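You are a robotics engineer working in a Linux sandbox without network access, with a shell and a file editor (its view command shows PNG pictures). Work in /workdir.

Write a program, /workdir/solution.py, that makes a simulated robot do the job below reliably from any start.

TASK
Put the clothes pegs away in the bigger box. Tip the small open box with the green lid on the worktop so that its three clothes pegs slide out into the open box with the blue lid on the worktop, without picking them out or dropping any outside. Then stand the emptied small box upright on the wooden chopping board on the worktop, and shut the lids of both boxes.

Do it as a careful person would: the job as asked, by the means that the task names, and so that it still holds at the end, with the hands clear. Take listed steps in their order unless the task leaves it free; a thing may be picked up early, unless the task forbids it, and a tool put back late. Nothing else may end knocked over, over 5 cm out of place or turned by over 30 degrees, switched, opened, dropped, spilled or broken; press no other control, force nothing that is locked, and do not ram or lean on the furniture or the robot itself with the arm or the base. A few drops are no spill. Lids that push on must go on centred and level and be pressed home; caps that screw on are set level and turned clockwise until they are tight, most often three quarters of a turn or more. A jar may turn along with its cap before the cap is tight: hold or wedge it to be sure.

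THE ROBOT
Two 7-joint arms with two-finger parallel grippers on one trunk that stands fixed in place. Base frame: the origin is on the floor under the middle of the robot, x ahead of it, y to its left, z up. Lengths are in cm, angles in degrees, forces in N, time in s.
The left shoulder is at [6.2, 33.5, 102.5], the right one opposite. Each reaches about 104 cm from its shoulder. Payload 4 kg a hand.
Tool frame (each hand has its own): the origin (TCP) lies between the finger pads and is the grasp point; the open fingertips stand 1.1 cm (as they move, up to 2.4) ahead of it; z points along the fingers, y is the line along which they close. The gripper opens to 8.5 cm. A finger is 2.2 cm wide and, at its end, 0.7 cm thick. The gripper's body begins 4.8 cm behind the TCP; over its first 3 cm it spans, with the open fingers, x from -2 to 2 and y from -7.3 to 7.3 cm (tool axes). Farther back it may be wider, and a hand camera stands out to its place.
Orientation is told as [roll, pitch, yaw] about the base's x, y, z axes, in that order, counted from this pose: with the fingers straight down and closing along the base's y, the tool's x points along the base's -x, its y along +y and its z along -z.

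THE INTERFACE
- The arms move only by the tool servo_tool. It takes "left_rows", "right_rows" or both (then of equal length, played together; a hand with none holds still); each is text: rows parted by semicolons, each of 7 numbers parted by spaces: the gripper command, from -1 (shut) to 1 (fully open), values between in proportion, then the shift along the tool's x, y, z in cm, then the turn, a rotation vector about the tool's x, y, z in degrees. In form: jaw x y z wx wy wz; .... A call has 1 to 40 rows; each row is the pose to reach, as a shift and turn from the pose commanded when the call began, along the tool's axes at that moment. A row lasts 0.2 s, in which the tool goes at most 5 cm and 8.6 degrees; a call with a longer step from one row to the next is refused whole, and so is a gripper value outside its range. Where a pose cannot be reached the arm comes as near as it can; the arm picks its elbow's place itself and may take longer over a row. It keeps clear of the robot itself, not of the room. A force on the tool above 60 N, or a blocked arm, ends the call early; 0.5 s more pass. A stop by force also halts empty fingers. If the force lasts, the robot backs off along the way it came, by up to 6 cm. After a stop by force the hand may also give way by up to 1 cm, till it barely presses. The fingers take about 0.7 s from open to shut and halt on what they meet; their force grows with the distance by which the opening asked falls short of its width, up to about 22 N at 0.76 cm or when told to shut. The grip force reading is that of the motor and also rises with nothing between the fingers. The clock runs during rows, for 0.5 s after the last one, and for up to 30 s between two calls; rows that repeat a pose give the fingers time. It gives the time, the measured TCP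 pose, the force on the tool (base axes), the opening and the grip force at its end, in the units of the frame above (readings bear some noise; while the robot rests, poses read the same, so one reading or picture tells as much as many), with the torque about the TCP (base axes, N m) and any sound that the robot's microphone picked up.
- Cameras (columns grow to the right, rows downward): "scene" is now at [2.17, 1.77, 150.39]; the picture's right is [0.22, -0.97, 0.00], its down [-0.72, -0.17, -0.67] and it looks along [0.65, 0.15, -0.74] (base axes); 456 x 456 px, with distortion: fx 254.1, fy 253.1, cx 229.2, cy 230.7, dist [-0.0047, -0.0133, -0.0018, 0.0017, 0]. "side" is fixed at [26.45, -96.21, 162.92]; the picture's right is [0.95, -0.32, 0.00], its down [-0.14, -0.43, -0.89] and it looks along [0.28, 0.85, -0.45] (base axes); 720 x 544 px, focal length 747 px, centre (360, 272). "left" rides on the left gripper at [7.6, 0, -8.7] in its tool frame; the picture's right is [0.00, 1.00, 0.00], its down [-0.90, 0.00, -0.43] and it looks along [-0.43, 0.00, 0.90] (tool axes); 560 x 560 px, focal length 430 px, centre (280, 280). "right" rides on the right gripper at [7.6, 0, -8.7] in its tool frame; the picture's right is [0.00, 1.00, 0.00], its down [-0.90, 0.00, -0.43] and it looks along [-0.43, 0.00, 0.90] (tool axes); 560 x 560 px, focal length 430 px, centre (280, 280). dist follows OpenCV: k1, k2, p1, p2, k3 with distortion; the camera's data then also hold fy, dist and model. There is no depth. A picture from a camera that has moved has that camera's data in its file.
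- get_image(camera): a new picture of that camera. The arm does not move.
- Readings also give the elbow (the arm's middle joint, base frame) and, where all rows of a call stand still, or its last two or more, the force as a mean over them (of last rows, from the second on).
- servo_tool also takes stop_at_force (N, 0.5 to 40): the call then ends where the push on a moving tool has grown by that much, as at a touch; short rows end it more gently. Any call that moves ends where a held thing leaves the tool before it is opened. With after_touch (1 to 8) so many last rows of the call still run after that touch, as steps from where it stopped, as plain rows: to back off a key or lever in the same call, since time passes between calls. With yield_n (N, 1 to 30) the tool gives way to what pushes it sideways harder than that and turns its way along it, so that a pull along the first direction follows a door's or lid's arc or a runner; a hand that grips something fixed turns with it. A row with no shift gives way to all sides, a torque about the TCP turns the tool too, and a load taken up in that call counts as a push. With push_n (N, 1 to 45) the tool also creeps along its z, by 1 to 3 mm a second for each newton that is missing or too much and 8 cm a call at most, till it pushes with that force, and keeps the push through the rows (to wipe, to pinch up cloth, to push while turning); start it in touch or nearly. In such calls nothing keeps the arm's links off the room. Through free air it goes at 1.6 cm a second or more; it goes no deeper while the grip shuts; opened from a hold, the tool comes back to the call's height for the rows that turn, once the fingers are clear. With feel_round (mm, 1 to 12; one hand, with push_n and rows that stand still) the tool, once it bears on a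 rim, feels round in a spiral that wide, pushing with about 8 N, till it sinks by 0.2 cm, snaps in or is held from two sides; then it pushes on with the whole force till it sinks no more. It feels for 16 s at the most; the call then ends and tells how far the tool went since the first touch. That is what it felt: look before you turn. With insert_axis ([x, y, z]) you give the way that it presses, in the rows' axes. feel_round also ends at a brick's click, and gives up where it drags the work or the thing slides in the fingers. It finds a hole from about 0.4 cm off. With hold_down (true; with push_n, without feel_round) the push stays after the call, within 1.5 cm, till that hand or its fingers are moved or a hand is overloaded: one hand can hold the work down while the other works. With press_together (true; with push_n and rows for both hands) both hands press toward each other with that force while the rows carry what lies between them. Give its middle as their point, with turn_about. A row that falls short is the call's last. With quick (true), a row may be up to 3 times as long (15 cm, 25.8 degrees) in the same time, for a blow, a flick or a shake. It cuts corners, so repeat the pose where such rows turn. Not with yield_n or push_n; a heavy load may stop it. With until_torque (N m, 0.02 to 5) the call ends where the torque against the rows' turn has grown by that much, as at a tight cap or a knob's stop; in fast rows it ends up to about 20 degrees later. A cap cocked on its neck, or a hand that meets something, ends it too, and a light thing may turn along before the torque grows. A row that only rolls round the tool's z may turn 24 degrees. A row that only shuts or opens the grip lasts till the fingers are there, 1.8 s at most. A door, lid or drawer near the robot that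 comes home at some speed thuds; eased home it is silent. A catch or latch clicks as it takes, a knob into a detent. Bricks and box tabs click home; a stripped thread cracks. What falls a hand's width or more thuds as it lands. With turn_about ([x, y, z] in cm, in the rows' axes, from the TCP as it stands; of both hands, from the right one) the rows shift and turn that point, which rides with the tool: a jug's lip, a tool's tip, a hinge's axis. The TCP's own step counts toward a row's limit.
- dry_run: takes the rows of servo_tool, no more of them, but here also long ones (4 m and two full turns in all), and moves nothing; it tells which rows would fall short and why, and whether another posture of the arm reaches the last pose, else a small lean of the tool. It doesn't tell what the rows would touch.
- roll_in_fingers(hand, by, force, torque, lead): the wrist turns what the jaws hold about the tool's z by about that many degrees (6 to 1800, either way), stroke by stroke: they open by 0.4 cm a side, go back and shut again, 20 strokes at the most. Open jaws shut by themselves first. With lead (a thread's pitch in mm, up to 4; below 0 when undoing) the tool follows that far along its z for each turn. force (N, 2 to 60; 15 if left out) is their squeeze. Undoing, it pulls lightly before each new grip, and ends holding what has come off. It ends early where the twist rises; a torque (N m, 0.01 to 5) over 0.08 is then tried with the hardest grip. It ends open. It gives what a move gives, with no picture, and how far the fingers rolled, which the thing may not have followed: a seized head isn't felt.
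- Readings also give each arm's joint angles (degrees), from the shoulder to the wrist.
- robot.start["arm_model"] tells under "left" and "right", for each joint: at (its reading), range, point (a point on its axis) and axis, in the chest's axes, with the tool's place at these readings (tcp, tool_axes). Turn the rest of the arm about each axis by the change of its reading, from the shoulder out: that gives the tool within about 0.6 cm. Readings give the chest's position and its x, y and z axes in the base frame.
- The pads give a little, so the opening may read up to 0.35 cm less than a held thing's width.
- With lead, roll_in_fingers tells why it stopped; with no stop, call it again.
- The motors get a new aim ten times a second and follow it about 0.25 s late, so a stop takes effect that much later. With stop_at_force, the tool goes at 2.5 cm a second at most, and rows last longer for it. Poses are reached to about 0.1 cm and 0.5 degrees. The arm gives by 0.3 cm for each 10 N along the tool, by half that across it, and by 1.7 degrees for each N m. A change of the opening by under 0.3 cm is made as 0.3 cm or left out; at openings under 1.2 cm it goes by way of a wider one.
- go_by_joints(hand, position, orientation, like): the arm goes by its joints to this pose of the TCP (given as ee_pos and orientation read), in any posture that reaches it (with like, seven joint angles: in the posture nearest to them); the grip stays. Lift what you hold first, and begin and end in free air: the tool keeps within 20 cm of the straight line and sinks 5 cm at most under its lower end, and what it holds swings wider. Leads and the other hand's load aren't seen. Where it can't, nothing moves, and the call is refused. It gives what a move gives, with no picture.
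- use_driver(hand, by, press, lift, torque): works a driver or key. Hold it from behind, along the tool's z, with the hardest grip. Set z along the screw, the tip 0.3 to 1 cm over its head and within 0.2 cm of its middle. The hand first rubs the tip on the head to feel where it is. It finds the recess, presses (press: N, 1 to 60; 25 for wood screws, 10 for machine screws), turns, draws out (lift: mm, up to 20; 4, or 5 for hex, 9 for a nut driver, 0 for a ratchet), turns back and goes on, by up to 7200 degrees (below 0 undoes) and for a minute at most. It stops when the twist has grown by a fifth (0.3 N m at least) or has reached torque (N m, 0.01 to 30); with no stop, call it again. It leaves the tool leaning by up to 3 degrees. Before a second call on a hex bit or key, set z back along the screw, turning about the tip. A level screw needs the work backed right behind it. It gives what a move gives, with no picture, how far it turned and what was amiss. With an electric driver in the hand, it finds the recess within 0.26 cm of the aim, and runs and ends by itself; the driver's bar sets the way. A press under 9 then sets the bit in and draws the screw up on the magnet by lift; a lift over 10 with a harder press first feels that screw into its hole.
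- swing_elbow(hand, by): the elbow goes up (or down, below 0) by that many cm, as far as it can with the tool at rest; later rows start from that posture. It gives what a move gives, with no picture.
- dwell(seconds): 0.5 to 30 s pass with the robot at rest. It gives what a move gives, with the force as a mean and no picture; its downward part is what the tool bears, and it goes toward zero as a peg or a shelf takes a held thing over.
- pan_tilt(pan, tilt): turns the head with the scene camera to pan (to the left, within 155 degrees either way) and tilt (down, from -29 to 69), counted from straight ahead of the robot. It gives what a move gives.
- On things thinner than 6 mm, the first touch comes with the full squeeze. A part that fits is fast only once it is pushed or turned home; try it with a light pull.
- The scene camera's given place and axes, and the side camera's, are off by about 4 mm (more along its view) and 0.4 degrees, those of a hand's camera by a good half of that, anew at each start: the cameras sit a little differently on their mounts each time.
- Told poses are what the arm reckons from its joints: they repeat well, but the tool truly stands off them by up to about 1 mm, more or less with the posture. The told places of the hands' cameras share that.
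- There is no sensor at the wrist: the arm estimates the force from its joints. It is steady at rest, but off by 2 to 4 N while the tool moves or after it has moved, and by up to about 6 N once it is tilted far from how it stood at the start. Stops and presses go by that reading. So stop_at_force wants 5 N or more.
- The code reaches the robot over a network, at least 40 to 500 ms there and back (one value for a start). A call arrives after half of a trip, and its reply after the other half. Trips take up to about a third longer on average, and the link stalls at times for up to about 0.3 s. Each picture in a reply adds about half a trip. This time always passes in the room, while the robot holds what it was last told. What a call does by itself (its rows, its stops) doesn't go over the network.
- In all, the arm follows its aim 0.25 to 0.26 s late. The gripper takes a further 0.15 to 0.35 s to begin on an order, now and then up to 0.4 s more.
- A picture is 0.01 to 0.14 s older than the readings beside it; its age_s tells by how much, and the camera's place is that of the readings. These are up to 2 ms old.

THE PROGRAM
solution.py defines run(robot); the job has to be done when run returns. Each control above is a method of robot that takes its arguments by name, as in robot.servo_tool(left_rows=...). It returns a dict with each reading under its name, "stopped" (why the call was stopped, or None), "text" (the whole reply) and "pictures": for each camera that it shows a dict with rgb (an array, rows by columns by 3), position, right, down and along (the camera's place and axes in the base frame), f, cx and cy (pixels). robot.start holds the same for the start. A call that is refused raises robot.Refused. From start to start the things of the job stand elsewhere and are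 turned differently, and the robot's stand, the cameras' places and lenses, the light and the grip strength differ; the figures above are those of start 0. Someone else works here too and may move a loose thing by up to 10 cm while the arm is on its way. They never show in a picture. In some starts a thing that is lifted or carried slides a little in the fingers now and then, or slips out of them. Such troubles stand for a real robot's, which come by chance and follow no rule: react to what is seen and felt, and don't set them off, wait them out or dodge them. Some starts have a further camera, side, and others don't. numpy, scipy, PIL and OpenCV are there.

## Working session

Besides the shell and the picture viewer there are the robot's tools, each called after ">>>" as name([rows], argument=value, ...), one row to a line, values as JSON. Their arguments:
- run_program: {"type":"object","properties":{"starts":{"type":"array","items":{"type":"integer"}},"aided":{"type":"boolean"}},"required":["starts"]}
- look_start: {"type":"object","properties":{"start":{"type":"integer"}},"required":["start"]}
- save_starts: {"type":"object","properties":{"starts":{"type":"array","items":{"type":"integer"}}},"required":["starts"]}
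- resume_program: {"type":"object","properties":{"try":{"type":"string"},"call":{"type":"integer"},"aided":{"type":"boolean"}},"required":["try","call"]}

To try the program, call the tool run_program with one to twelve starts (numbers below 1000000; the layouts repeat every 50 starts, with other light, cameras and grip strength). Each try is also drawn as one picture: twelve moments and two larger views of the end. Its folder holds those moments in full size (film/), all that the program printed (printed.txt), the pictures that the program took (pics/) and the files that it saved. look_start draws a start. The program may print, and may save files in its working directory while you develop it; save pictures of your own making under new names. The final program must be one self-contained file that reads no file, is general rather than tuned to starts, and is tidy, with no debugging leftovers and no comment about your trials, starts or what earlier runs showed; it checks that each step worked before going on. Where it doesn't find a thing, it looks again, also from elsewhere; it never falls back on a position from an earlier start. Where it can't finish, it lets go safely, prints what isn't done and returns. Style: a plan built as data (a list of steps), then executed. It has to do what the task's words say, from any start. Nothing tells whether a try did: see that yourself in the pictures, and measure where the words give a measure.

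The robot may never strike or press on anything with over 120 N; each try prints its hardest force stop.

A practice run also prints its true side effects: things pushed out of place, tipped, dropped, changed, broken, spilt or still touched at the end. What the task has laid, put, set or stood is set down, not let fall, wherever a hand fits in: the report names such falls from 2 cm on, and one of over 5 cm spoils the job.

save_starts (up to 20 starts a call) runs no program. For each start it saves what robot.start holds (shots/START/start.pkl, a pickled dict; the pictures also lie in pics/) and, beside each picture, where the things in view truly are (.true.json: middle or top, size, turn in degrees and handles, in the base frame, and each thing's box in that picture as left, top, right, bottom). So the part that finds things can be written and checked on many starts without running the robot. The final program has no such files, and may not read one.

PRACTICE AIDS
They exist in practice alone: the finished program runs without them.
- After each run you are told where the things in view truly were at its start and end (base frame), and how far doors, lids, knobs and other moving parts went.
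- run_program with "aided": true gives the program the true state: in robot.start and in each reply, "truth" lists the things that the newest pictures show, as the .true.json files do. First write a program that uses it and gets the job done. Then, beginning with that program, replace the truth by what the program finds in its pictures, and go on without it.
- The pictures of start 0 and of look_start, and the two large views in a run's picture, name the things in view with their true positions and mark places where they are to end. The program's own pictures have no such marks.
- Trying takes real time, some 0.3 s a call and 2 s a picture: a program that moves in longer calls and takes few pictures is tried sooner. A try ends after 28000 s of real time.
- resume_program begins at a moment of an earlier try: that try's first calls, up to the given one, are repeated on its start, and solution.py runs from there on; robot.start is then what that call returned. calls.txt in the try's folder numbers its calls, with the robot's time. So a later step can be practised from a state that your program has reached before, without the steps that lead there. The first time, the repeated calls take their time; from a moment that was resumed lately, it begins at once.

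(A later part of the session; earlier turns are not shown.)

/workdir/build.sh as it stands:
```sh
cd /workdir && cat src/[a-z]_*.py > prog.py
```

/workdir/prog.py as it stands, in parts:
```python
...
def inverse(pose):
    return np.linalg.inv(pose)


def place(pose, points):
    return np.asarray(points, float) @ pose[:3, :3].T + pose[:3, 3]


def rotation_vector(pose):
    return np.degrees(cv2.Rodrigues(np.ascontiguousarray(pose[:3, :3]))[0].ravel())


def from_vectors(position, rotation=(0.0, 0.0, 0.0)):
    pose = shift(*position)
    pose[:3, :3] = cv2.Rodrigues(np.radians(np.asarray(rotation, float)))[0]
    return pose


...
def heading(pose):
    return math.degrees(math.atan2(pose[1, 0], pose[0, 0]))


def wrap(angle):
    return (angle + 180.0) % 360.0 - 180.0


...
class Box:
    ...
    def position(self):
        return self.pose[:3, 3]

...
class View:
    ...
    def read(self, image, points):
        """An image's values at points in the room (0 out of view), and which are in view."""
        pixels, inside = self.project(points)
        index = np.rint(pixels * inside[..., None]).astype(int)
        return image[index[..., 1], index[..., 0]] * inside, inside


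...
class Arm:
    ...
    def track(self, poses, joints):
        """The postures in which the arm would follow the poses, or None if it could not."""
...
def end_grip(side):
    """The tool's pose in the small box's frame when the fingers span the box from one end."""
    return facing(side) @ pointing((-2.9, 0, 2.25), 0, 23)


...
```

```bash
cd /workdir; cat dbg.py; cat x1.py; cat tab2.py; python3 tab2.py | head -50; cat pr.sh; cat mont.py
```

```text
from mock import *
d,S,L,B,E=layout(int(sys.argv[1]))
r=Mock(d);job=Job(r);r.job=job;job.room=Room(E,B,replace(SMALL_BOX,pose=S),replace(LUNCH_BOX,pose=L));room=job.room
job.park(*job.arms.values())
def why(w):
    print('way',w.cost,[p[:3,3] for p in w.poses[:8]])
    for a in job.arms.values():
        for q in a.postures(w.poses[0]):
            k=next((k for k in range(2,len(w.poses)+1) if a.track(w.poses[:k],q) is None),None)
            tr=a.track(w.poses[:k-1] if k else w.poses,q)
            if abs(q[2]+25)<1: print('   ',a.name,q,k,len(w.poses),tr[-1],round(job.arm_gaps(a,tr).min(),1))
rk=job.rank(job.courses());w=rk[0][1];print(rk[0][0],w.detail[0],w.detail[1][:3,3],heading(w.detail[1]))
for x in rim_moves(room,w.detail[1]): why(x)
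why(next(job.courses()))

np.set_printoptions(precision=1,suppress=True,linewidth=190)
def run(robot):
    job=Job(robot)
    g=robot.go_by_joints
    class R:
        Refused=robot.Refused
        def __getattr__(s,n): return getattr(robot,n)
        def go_by_joints(s,**k):
            o=g(**k);print(k['hand'],np.array(k['like']),np.array(o[k['hand']+'_joint angles'])-k['like'],o['time']);return o
    for a in job.arms.values(): a.robot=R()
    job.survey()
    r=job.room;print(r.edge,[(b.position,heading(b.pose)) for b in (r.small,r.lunch)],r.board[:3,3],heading(r.board))
    if abs(r.lunch.position[0]-80.4)<2:
        a=job.arms['left']
        job.go_to_start([Way(0,[pointing((32,12,128),-140,50,r)],('left',)) for r in (0,)],'x')
        job.view('left')
        for pose in (pointing((30,16,135),-150,5),pointing((30,16,135),-130,15),pointing((30,16,130),-130,25)):
            try:
                job.go_to_start([Way(0,[pose],('left',))],'x');job.view('left');break
            except Setback as e: print(e)
        print(robot.dry_run(right_rows='1 0 0 10 0 0 0;1 0 0 100 0 0 0')['text'])
from tab import *
for s in sorted(int(x) for x in os.listdir('shots')):
    d=pickle.load(open(f'shots/{s}/start.pkl','rb'))
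    T={t['name']:t for t in truth(s)}
    sb=T['snack box'];lb=T.get('lunch box');b=T['bamboo chopping board'];n=T.get('sticky note')
    print(s,'side' in d['pictures'],'S',sb['centre'],sb['yaw'],sb['size'],'L',lb and (lb['centre'],lb['yaw'],lb['tilt']),'B',b['centre'][:2],b['yaw'],'N',n and n['centre'][:2],T['snack box lid']['now'],T.get('lunch box lid',{}).get('now'),sum(t['name']=='clothes peg' for t in truth(s)), set(T)-{'snack box','lunch box','bamboo chopping board','sticky note','snack box lid','lunch box lid','clothes peg','clothes peg jaw'})
0 True S [57.0, 5.0, 94.2] 0.0 [11.0, 8.0, 4.5] L ([80.4, -10.3, 95.0], 156.0, 0) B [59.8, 32.5] -171.0 N [68.9, 1.5] 115.0 115.0 3 set()
1 True S [47.0, 5.0, 94.2] 0.0 [11.0, 8.0, 4.5] L ([50.5, -18.3, 95.0], 166.0, 0) B [50.3, 44.0] -109.0 N [59.0, 1.5] 115.0 115.0 3 set()
2 True S [47.0, -5.0, 94.2] 0.0 [11.0, 8.0, 4.5] L ([71.6, -24.7, 95.0], -168.0, 0) B [51.1, 42.7] 1.0 N [59.0, -8.5] 115.0 115.0 3 set()
3 True S [47.0, 0.0, 94.2] 0.0 [11.0, 8.0, 4.5] L ([67.7, -16.0, 95.0], 56.0, 0) B [43.7, 40.7] -90.0 N [58.9, -3.5] 115.0 115.0 3 set()
4 True S [52.0, 0.0, 94.2] 0.0 [11.0, 8.0, 4.5] L ([68.2, -17.7, 95.0], 59.0, 0) B [55.2, 43.5] -27.0 N [63.9, -3.5] 115.0 115.0 3 set()
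5 True S [52.0, -5.0, 94.2] 0.0 [11.0, 8.0, 4.5] L ([43.9, -23.1, 95.0], 67.0, 0) B [57.2, 25.7] 6.0 N [64.0, -8.5] 115.0 115.0 3 set()
6 True S [52.0, 0.0, 94.2] 0.0 [11.0, 8.0, 4.5] L ([77.6, -18.8, 95.0], 149.0, 0) B [54.3, 39.8] -120.0 N None 115.0 115.0 3 set()
7 True S [52.0, -5.0, 94.2] 0.0 [11.0, 8.0, 4.5] L ([72.2, -21.8, 95.0], 155.0, 0) B [59.4, 42.5] -7.0 N None 115.0 115.0 3 set()
8 True S [52.0, 0.0, 94.2] 0.0 [11.0, 8.0, 4.5] L ([59.4, -31.1, 95.0], 146.0, 0) B [54.9, 37.9] 161.0 N [63.9, -3.5] 115.0 115.0 3 set()
9 True S [52.0, 5.0, 94.2] 0.0 [11.0, 8.0, 4.5] L ([66.1, -17.5, 95.0], -11.0, 0) B [58.7, 34.2] -169.0 N [63.9, 1.5] 115.0 115.0 3 set()
10 True S [47.0, 0.0, 94.2] 0.0 [11.0, 8.0, 4.5] L ([45.8, -26.3, 95.0], 131.0, 0) B [54.6, 37.0] -105.0 N [58.9, -3.5] 115.0 115.0 3 set()
11 True S [47.0, 0.0, 94.2] 0.0 [11.0, 8.0, 4.5] L ([70.4, -20.9, 95.0], -170.0, 0) B [46.8, 31.0] -97.0 N [58.9, -3.5] 115.0 115.0 3 set()
12 True S [47.0, 0.0, 94.2] 0.0 [11.0, 8.0, 4.5] L ([46.6, -34.0, 95.0], -30.0, 0) B [48.9, 44.5] -5.0 N [58.9, -3.5] 115.0 115.0 3 set()
13 True S [52.0, 0.0, 94.2] 0.0 [11.0, 8.0, 4.5] L ([75.7, -16.8, 95.0], -121.0, 0) B [57.5, 42.3] -13.0 N [63.9, -3.5] 115.0 115.0 3 set()
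14 True S [57.0, 5.0, 94.2] 0.0 [11.0, 8.0, 4.5] L ([56.0, -33.3, 95.1], -155.0, 1) B [62.6, 47.5] 87.0 N [68.9, 1.5] 115.0 115.0 3 set()
15 True S [47.0, -5.0, 94.2] 0.0 [11.0, 8.0, 4.5] L ([76.3, -24.1, 95.0], -33.0, 0) B [51.1, 32.4] -146.0 N [58.9, -8.5] 115.0 115.0 3 set()
16 True S [57.0, 0.0, 94.2] 0.0 [11.0, 8.0, 4.5] L ([54.0, -17.2, 95.0], 13.0, 0) B [62.8, 27.9] 89.0 N [68.9, -3.5] 115.0 115.0 3 set()
17 True S [47.0, 5.0, 94.2] 0.0 [11.0, 8.0, 4.5] L ([39.5, -32.7, 95.2], 106.0, 1) B [51.6, 46.8] 170.0 N [59.0, 1.5] 115.0 115.0 3 set()
18 True S [47.0, 5.0, 94.2] 0.0 [11.0, 8.0, 4.5] L ([69.5, -4.7, 95.0], 41.0, 0) B [51.9, 44.3] 65.0 N [58.9, 1.5] 115.0 115.0 3 set()
19 True S [52.0, 0.0, 94.2] 0.0 [11.0, 8.0, 4.5] L ([53.8, -12.0, 95.0], 178.0, 0) B [57.0, 42.8] -13.0 N [63.9, -3.5] 115.0 115.0 3 set()
20 True S [47.0, 5.0, 94.2] 0.0 [11.0, 8.0, 4.5] L ([66.9, -16.0, 95.0], 147.0, 0) B [53.3, 51.7] 1.0 N [58.9, 1.5] 115.0 115.0 3 set()
21 True S [57.0, 0.0, 94.2] 0.0 [11.0, 8.0, 4.5] L ([70.1, -22.4, 95.0], -83.0, 0) B [55.1, 33.2] 95.0 N None 115.0 115.0 3 set()
22 True S [52.0, 5.0, 94.2] 0.0 [11.0, 8.0, 4.5] L ([69.4, -0.8, 95.0], 30.0, 0) B [54.3, 38.6] 157.0 N [64.0, 1.5] 115.0 115.0 3 set()
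23 True S [52.0, 0.0, 94.2] 0.0 [11.0, 8.0, 4.5] L ([64.1, -18.5, 95.0], 27.0, 0) B [52.9, 35.9] 173.0 N None 115.0 115.0 3 set()
24 True S [47.0, 5.0, 94.2] 0.0 [11.0, 8.0, 4.5] L ([58.3, -30.7, 95.0], 82.0, 0) B [49.0, 36.3] -175.0 N [59.0, 1.5] 115.0 115.0 3 set()
25 True S [57.0, 0.0, 94.2] 0.0 [11.0, 8.0, 4.5] L ([58.0, -37.1, 95.1], -139.0, 1) B [64.6, 39.0] -111.0 N [68.9, -3.5] 115.0 115.0 3 set()
26 True S [57.0, 0.0, 94.2] 0.0 [11.0, 8.0, 4.5] L ([68.8, -14.3, 95.0], -7.0, 0) B [60.6, 40.0] -18.0 N [68.9, -3.5] 115.0 115.0 3 set()
27 True S [47.0, 0.0, 94.2] 0.0 [11.0, 8.0, 4.5] L ([59.3, -37.0, 95.1], -36.0, 1) B [50.0, 39.0] -85.0 N [58.9, -3.5] 115.0 115.0 3 set()
28 True S [52.0, 0.0, 94.2] 0.0 [11.0, 8.0, 4.5] L ([61.2, -22.6, 95.0], -124.0, 0) B [55.7, 39.8] -77.0 N None 115.0 115.0 3 set()
29 True S [57.0, -5.0, 94.2] 0.0 [11.0, 8.0, 4.5] L ([74.8, -8.0, 95.0], -147.0, 0) B [62.9, 32.5] 111.0 N [68.9, -8.5] 115.0 115.0 3 set()
30 True S [57.0, 5.0, 94.2] 0.0 [11.0, 8.0, 4.5] L ([64.5, -25.8, 95.0], 125.0, 0) B [67.9, 43.8] 83.0 N [68.9, 1.5] 115.0 115.0 3 set()
31 True S [52.0, 0.0, 94.2] 0.0 [11.0, 8.0, 4.5] L ([44.4, -37.5, 95.1], 91.0, 1) B [58.4, 42.9] -170.0 N [63.9, -3.5] 115.0 115.0 3 set()
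32 True S [52.0, -5.0, 94.2] 0.0 [11.0, 8.0, 4.5] L ([75.0, -17.6, 95.0], 37.0, 0) B [52.0, 25.8] 104.0 N [63.9, -8.5] 115.0 115.0 3 set()
33 True S [57.0, -5.0, 94.2] 0.0 [11.0, 8.0, 4.5] L ([52.6, -26.8, 95.0], -177.0, 0) B [59.7, 22.3] 2.0 N [69.0, -8.5] 115.0 115.0 3 set()
34 True S [57.0, 0.0, 94.2] 0.0 [11.0, 8.0, 4.5] L ([55.3, -16.4, 95.0], 128.0, 0) B [68.1, 31.2] 88.0 N None 115.0 115.0 3 set()
35 True S [47.0, 5.0, 94.2] 0.0 [11.0, 8.0, 4.5] L ([57.8, -14.1, 95.0], -62.0, 0) B [51.5, 32.0] 88.0 N [59.0, 1.5] 115.0 115.0 3 set()
36 True S [57.0, 5.0, 94.2] 0.0 [11.0, 8.0, 4.5] L ([66.6, -26.7, 95.0], -53.0, 0) B [59.1, 38.4] -64.0 N None 115.0 115.0 3 set()
37 True S [57.0, 5.0, 94.2] 0.0 [11.0, 8.0, 4.5] L ([61.1, -15.2, 95.0], 139.0, 0) B [56.4, 41.8] 77.0 N [68.9, 1.5] 115.0 115.0 3 set()
38 True S [52.0, 0.0, 94.2] 0.0 [11.0, 8.0, 4.5] L ([61.9, -12.3, 95.0], -177.0, 0) B [56.0, 28.9] 94.0 N [63.9, -3.5] 115.0 115.0 3 set()
39 True S [52.0, 5.0, 94.2] 0.0 [11.0, 8.0, 4.5] L ([50.9, -31.8, 95.1], 108.0, 1) B [54.2, 38.3] -168.0 N [64.0, 1.5] 115.0 115.0 3 set()
d=$(ls -d runs/* | tail -1); [ -n "$1" ] && d=$(ls -d runs/$1*)
sed -E 's/ T \[[^]]*\]//; s/ el \[[^]]*\]//; s/"(right|left) joints allow[^"]*"//; s/STOP None \[\] //; s/: the force on the tool changed.*tool got//' $d/printed.txt | cut -c1-${W:-200}
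import sys,cv2,numpy as np,os
def mont(files,out,cols=4,w=456,labels=None):
    ims=[]
    for i,f in enumerate(files):
        im=cv2.imread(f) if isinstance(f,str) else f
        if im is None: im=np.zeros((w,w,3),np.uint8)
        im=cv2.resize(im,(w,int(im.shape[0]*w/im.shape[1])),interpolation=cv2.INTER_AREA if im.shape[1]>w else cv2.INTER_CUBIC)
        cv2.putText(im,labels[i] if labels else str(i),(4,16),0,0.5,(0,255,255),1)
        ims.append(im)
    h=max(i.shape[0] for i in ims)
    ims=[np.pad(i,((0,h-i.shape[0]),(0,0),(0,0))) for i in ims]
    while len(ims)%cols: ims.append(np.zeros_like(ims[0]))
    cv2.imwrite(out,np.vstack([np.hstack(ims[i:i+cols]) for i in range(0,len(ims),cols)]))
if __name__=='__main__':
    mont([f'shots/{s}/pics/000_scene.png' for s in range(12)],'mine/m1.png')
    mont([f'shots/{s}/pics/000_scene.png' for s in range(12,20)],'mine/m2.png',labels=[str(s) for s in range(12,20)])
```

View /workdir/start0/pics/000_side.png

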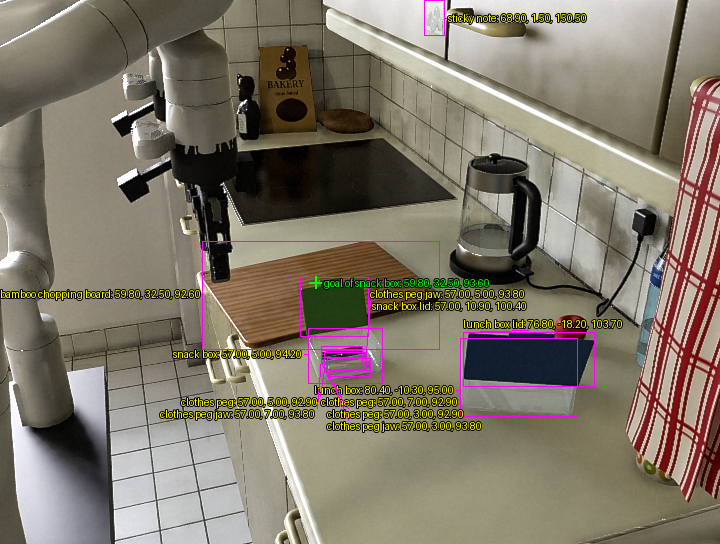

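```bash
cd /workdir; cat tab.py; ls runs/011*/ ; python3 - <<'E'
import json,glob
f=sorted(glob.glob('shots/0/pics/*.true.json'))[0]
print(open(f).read()[:2500])
E
```

```text
import json,glob,pickle,sys,os
import numpy as np
def truth(s):
    T={}
    for f in sorted(glob.glob(f'shots/{s}/pics/*.true.json')):
        for t in json.load(open(f))['things']:
            T.setdefault((t['name'],tuple(t['centre'])),t)
    return list(T.values())
if __name__=='__main__':
  for s in sorted(int(x) for x in os.listdir('shots')):
    d=pickle.load(open(f'shots/{s}/start.pkl','rb'))
    print('==',s,list(d['pictures']),d['left_ee_pos'],d['right_ee_pos'],d['chest position'],d['head pan, tilt'])
    for t in truth(s):
        if 'jaw' in t['name']: continue
        if 'lid' in t['name']: print('    ',t['name'],t['centre'],t['handles'],t['axis'],t['pivot'],t['now'])
        else: print('    ',t['name'],t['centre'],t.get('size'),t.get('yaw'),t.get('tilt'),t.get('foot_top_z'))
runs/011_start0/:
calls.txt
film
film.png
pics
printed.txt
solution.py

runs/011_start13/:
calls.txt
film
film.png
pics
printed.txt
solution.py

runs/011_start23/:
calls.txt
film
film.png
pics
printed.txt
solution.py

runs/011_start6/:
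calls.txt
film
film.png
pics
printed.txt
solution.py
{"time_s": 0.0, "things": [{"name": "snack box", "centre": [57.0, 5.0, 94.2], "size": [11.0, 8.0, 4.5], "yaw": 0.0, "tilt": 0, "foot_top_z": [92.0, 96.5], "box": [161, 316, 244, 421]}, {"name": "lunch box", "centre": [80.4, -10.3, 95.0], "size": [17.0, 12.0, 6.0], "yaw": 156.0, "tilt": 0, "foot_top_z": [92.0, 98.0], "box": [55, 453, 169, 560]}, {"name": "clothes peg", "centre": [57.0, 7.0, 92.9], "size": [7.2, 1.0, 1.1], "yaw": 0.0, "tilt": 0, "foot_top_z": [92.4, 93.5], "box": [221, 332, 234, 388]}, {"name": "clothes peg", "centre": [57.0, 5.0, 92.9], "size": [7.2, 1.0, 1.1], "yaw": 0.0, "tilt": 0, "foot_top_z": [92.4, 93.5], "box": [203, 332, 216, 388]}, {"name": "clothes peg", "centre": [57.0, 3.0, 92.9], "size": [7.2, 1.0, 1.1], "yaw": 0.0, "tilt": 0, "foot_top_z": [92.4, 93.5], "box": [184, 332, 199, 389]}, {"name": "bamboo chopping board", "centre": [59.8, 32.5, 92.6], "size": [40.0, 30.0, 1.3], "yaw": -171.0, "tilt": 0, "foot_top_z": [92.0, 93.3], "box": [300, 197, 560, 509]}, {"name": "snack box lid", "centre": [57.0, 10.9, 100.4], "handles": [[57.0, 12.6, 104.3]], "moves": "turns", "axis": [-1.0, 0.0, 0.0], "pivot": [57.0, 9.0, 96.7], "now": 115.0, "shut_open": [0.0, 115.0], "box": [240, 339, 281, 477]}, {"name": "lunch box lid", "centre": [76.8, -18.2, 103.7], "handles": [[75.7, -20.6, 109.4]], "moves": "turns", "axis": [0.91, -0.41, 0.0], "pivot": [77.9, -15.8, 98.2], "now": 115.0, "shut_open": [0.0, 115.0]}, {"name": "clothes peg jaw", "centre": [57.0, 7.0, 93.8], "handles": [[54.1, 7.0, 94.0]], "moves": "turns", "axis": [0.0, -1.0, 0.0], "pivot": [57.0, 7.0, 93.5], "now": -0.0, "shut_open": [0.0, 13.0], "box": [220, 337, 233, 392]}, {"name": "clothes peg jaw", "centre": [57.0, 5.0, 93.8], "handles": [[54.1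, 5.0, 94.0]], "moves": "turns", "axis": [0.0, -1.0, 0.0], "pivot": [57.0, 5.0, 93.5], "now": -0.0, "shut_open": [0.0, 13.0], "box": [201, 337, 215, 392]}, {"name": "clothes peg jaw", "centre": [57.0, 3.0, 93.8], "handles": [[54.1, 3.0, 94.0]], "moves": "turns", "axis": [0.0, -1.0, 0.0], "pivot": [57.0, 3.0, 93.5], "now": -0.0, "shut_open": [0.0, 13.0], "box": [182, 337, 198, 392]}, {"name": "sticky note", "centre": [68.9, 1.5, 150.5], "size": [6.0, 8.5, 0.0], "yaw": -90.0, "tilt": 90, "foot_top_z": [146.2, 154.8]}]}
```

```bash
cd /workdir; cat > wrap.py <<'E'


# ---- development wrapper
np.set_printoptions(precision=1,suppress=True,linewidth=220)
_run=run
def run(robot):
    import time,traceback
    f=open('log.txt','w');S={'t':0,'truth':{},'pic':0,'n':0}
    def L(*a): print(f"[{S['n']:3d} {S['t']:6.1f}]",*a,file=f,flush=True)
    def note(o):
        S['n']+=1
        S['t']=o.get('time',S['t'])
        for t in o.get('truth') or []:
            if t['name']!='clothes peg': S['truth'][t['name']]=t
        if o.get('truth'): S['pegs']=[t['centre'] for t in o['truth'] if t['name']=='clothes peg']
    note(robot.start);S['n']=0
    class R:
        Refused=robot.Refused
        start=robot.start
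        def __getattr__(s,n):
            def g(**k):
                try: o=getattr(robot,n)(**k)
                except robot.Refused as e: L(n,'REFUSED',e);raise
                note(o);return o
            return g
        def get_image(s,camera):
            o=robot.get_image(camera=camera);note(o);S['pic']+=1;L('   pic',S['pic'],camera);return o
        def go_by_joints(s,**k):
            try: o=robot.go_by_joints(**k)
            except robot.Refused as e: L('joints REFUSED',k['hand'],np.array(k['like']),e);raise
            note(o);h=k['hand'];q=np.array(o[h+'_joint angles'])
            L('   joints',h[0],np.array(o[h+'_ee_pos']),q,'dq %.0f'%np.abs(q-k['like']).max(),o['stopped'] or '');return o
        def servo_tool(s,**k):
            h='left' if 'left_rows' in k else 'right';a=S['job'].arms[h];p0=a.pose;q0=a.joints
            rows=[list(map(float,r.split())) for r in k[h+'_rows'].split(';')]
            try: o=robot.servo_tool(**k)
            except robot.Refused as e: L('servo REFUSED',e);raise
            note(o)
            ps=[p0@from_vectors(r[1:4],r[4:]) for r in rows];tr=a.track([p0,*ps],q0);q=np.array(o[h+'_joint angles'])
            heard=[l for l in o['text'].split('\n') if 'heard' in l]
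            L('   servo',h[0],len(rows),'j%.1f'%rows[-1][0],np.array(o[h+'_ee_pos']),'err',np.array(o[h+'_ee_pos'])-ps[-1][:3,3],'F',np.array(o[h+'_ft_force']),'w',o[h+'_width'],q,'dq',None if tr is None else '%.0f'%np.abs(q-tr[-1]).max(),{x:y for x,y in k.items() if 'rows' not in x} or '',(o['stopped'] or '')[:90],*heard)
            return o
    def wrapm(name,after=None):
        old=getattr(Job,name)
        def new(s,*a,**k):
            S['job']=s;t=time.process_time()
            r=old(s,*a,**k)
            if after: after(s,r,a,k,time.process_time()-t)
            return r
        setattr(Job,name,new)
    def cmp(box,which):
        n={'small':'snack box','lunch':'lunch box'}[which];t=S['truth'].get(n);l=S['truth'].get(n+' lid')
        e=''
        if t: e=f"ERR {box.position[:2]-t['centre'][:2]} {wrap(heading(box.pose)-t['yaw']):.1f} lid {l and round(box.lid-l['now'],1)} tilt {t['tilt']}"
        return f"{which} {box.position} {heading(box.pose):.1f} lid {box.lid:.1f} {e}"
    wrapm('locate',lambda s,r,a,k,t:L('  locate',r,cmp(getattr(s.room,a[0]),a[0]),'%.1fs'%t))
    def ab(s,r,a,k,t):
        b=S['truth'].get('bamboo chopping board');L('  board',s.room.board[:2,3],round(heading(s.room.board)),b and (b['centre'][:2],b['yaw']),'edge',s.room.edge)
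    wrapm('locate_board',ab)
    def fg(s,r,a,k,t):
        d=inverse(end_grip(s.side))@s.grip;tt=S['truth'].get('snack box')
        L('  grip',d[:3,3],rotation_vector(d),tt and place(r.pose,[0,0,2.25])-tt['centre'],'pegs',S.get('pegs'))
    wrapm('feel_grip',fg)
    def gs(s,r,a,k,t):
        z=r[1].poses[0][:3,2];L('  way',a[1],r[0].name,'c%.1f'%r[1].cost,'yaw %.0f pitch %.0f'%(math.degrees(math.atan2(z[1],z[0])),-math.degrees(math.asin(max(-1,z[2])))),'%.1fs'%t)
    wrapm('go_to_start',gs)
    wrapm('carry',lambda s,r,a,k,t:L('  carry',a[1],'c%.1f'%r.cost,r.detail if isinstance(r.detail,tuple) else '','%.1fs'%t))
    global peg_share,PLAN
    ops=peg_share
    def ps(*a):
        r=ops(*a);L('  peg share %.3f'%r);return r
    peg_share=ps
    def st(step):
        def act(job):
            S['job']=job;L('STEP',step.text)
            try: step.action(job)
            except Exception as e: L('SETBACK',e);raise
        return replace(step,action=act)
    PLAN=[st(s) for s in PLAN]
    try: _run(R())
    except Exception: L(traceback.format_exc());raise
    finally: L('END');print('time',S['t'],'calls',S['n'])
E
cat > dev.sh <<'E'
cd /workdir && sh build.sh && cat prog.py wrap.py > solution.py
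E
sh dev.sh; python3 -c "import ast;ast.parse(open('solution.py').read())"
```

```text
(no output)
```

>>> run_program(starts=[0], aided=true)

```text
start 0: the program ran to its end; ended at 274 s after 164 calls; force stops 0; side effects: none; picture: runs/012_start0/film.png
truly, at the start (base frame, cm): snack box middle [57.0, 5.0, 94.2], turned 0.0 degrees; lunch box middle [80.4, -10.3, 95.0], turned 156.0 degrees; clothes peg middle [57.0, 7.0, 92.9], turned 0.0 degrees; clothes peg middle [57.0, 5.0, 92.9], turned 0.0 degrees; clothes peg middle [57.0, 3.0, 92.9], turned 0.0 degrees; bamboo chopping board middle [59.8, 32.5, 92.6], turned -171.0 degrees; snack box lid middle [57.0, 10.9, 100.4], turned to 115.0 degrees (shut 0.0, open 115.0); lunch box lid middle [76.8, -18.2, 103.7], turned to 115.0 degrees (shut 0.0, open 115.0); clothes peg jaw middle [57.0, 7.0, 93.8], turned to -0.0 degrees (shut 0.0, open 13.0); clothes peg jaw middle [57.0, 5.0, 93.8], turned to -0.0 degrees (shut 0.0, open 13.0); clothes peg jaw middle [57.0, 3.0, 93.8], turned to -0.0 degrees (shut 0.0, open 13.0); sticky note middle [68.9, 1.5, 150.5], turned -90.0 degrees
truly, at the end (base frame, cm): snack box middle [59.8, 32.5, 95.5], turned -164.0 degrees; lunch box middle [80.4, -10.2, 95.0], turned 156.0 degrees; bamboo chopping board middle [59.8, 32.5, 92.6], turned -171.0 degrees; snack box lid middle [59.7, 32.7, 98.1], turned to -0.0 degrees (shut 0.0, open 115.0); lunch box lid middle [80.5, -10.1, 98.3], turned to -0.0 degrees (shut 0.0, open 115.0); red checked tea towel middle [65.8, -58.2, 136.2], its own corners [[65.0, -53.6, 121.7], [64.4, -62.2, 120.7], [66.2, -63.0, 121.2], [65.8, -54.2, 120.5]], 6% lying open
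truly, parts that move: snack box lid turns from 0 (shut) to 115 (open) degrees: 115 at the start, -0 to 115 on the way, -0 at the end; lunch box lid turns from 0 (shut) to 115 (open) degrees: 115 at the start, -0 to 115 on the way, -0 at the end; clothes peg jaw turns from 0 (shut) to 13 (open) degrees: -0 at the start, -0 to -0 on the way, -0 at the end; clothes peg jaw turns from 0 (shut) to 13 (open) degrees: -0 at the start, -0 to -0 on the way, -0 at the end; clothes peg jaw turns from 0 (shut) to 13 (open) degrees: -0 at the start, -0 to -0 on the way, -0 at the end; food box cupboard drawer slides from 0 (shut) to 410 (open) mm: 0 at the start, 0 to 0 on the way, 0 at the end; bowl cupboard drawer slides from 0 (shut) to 410 (open) mm: 0 at the start, 0 to 0 on the way, 0 at the end; clothes peg jaw turns from 0 (shut) to 13 (open) degrees: -0 at the start, -0 to -0 on the way, -0 at the end
shut the lunch box: the blue lid has not shut
The pegs are in the lunch box, the small box stands on the board and both lids are shut.
time 270.9 calls 164
```

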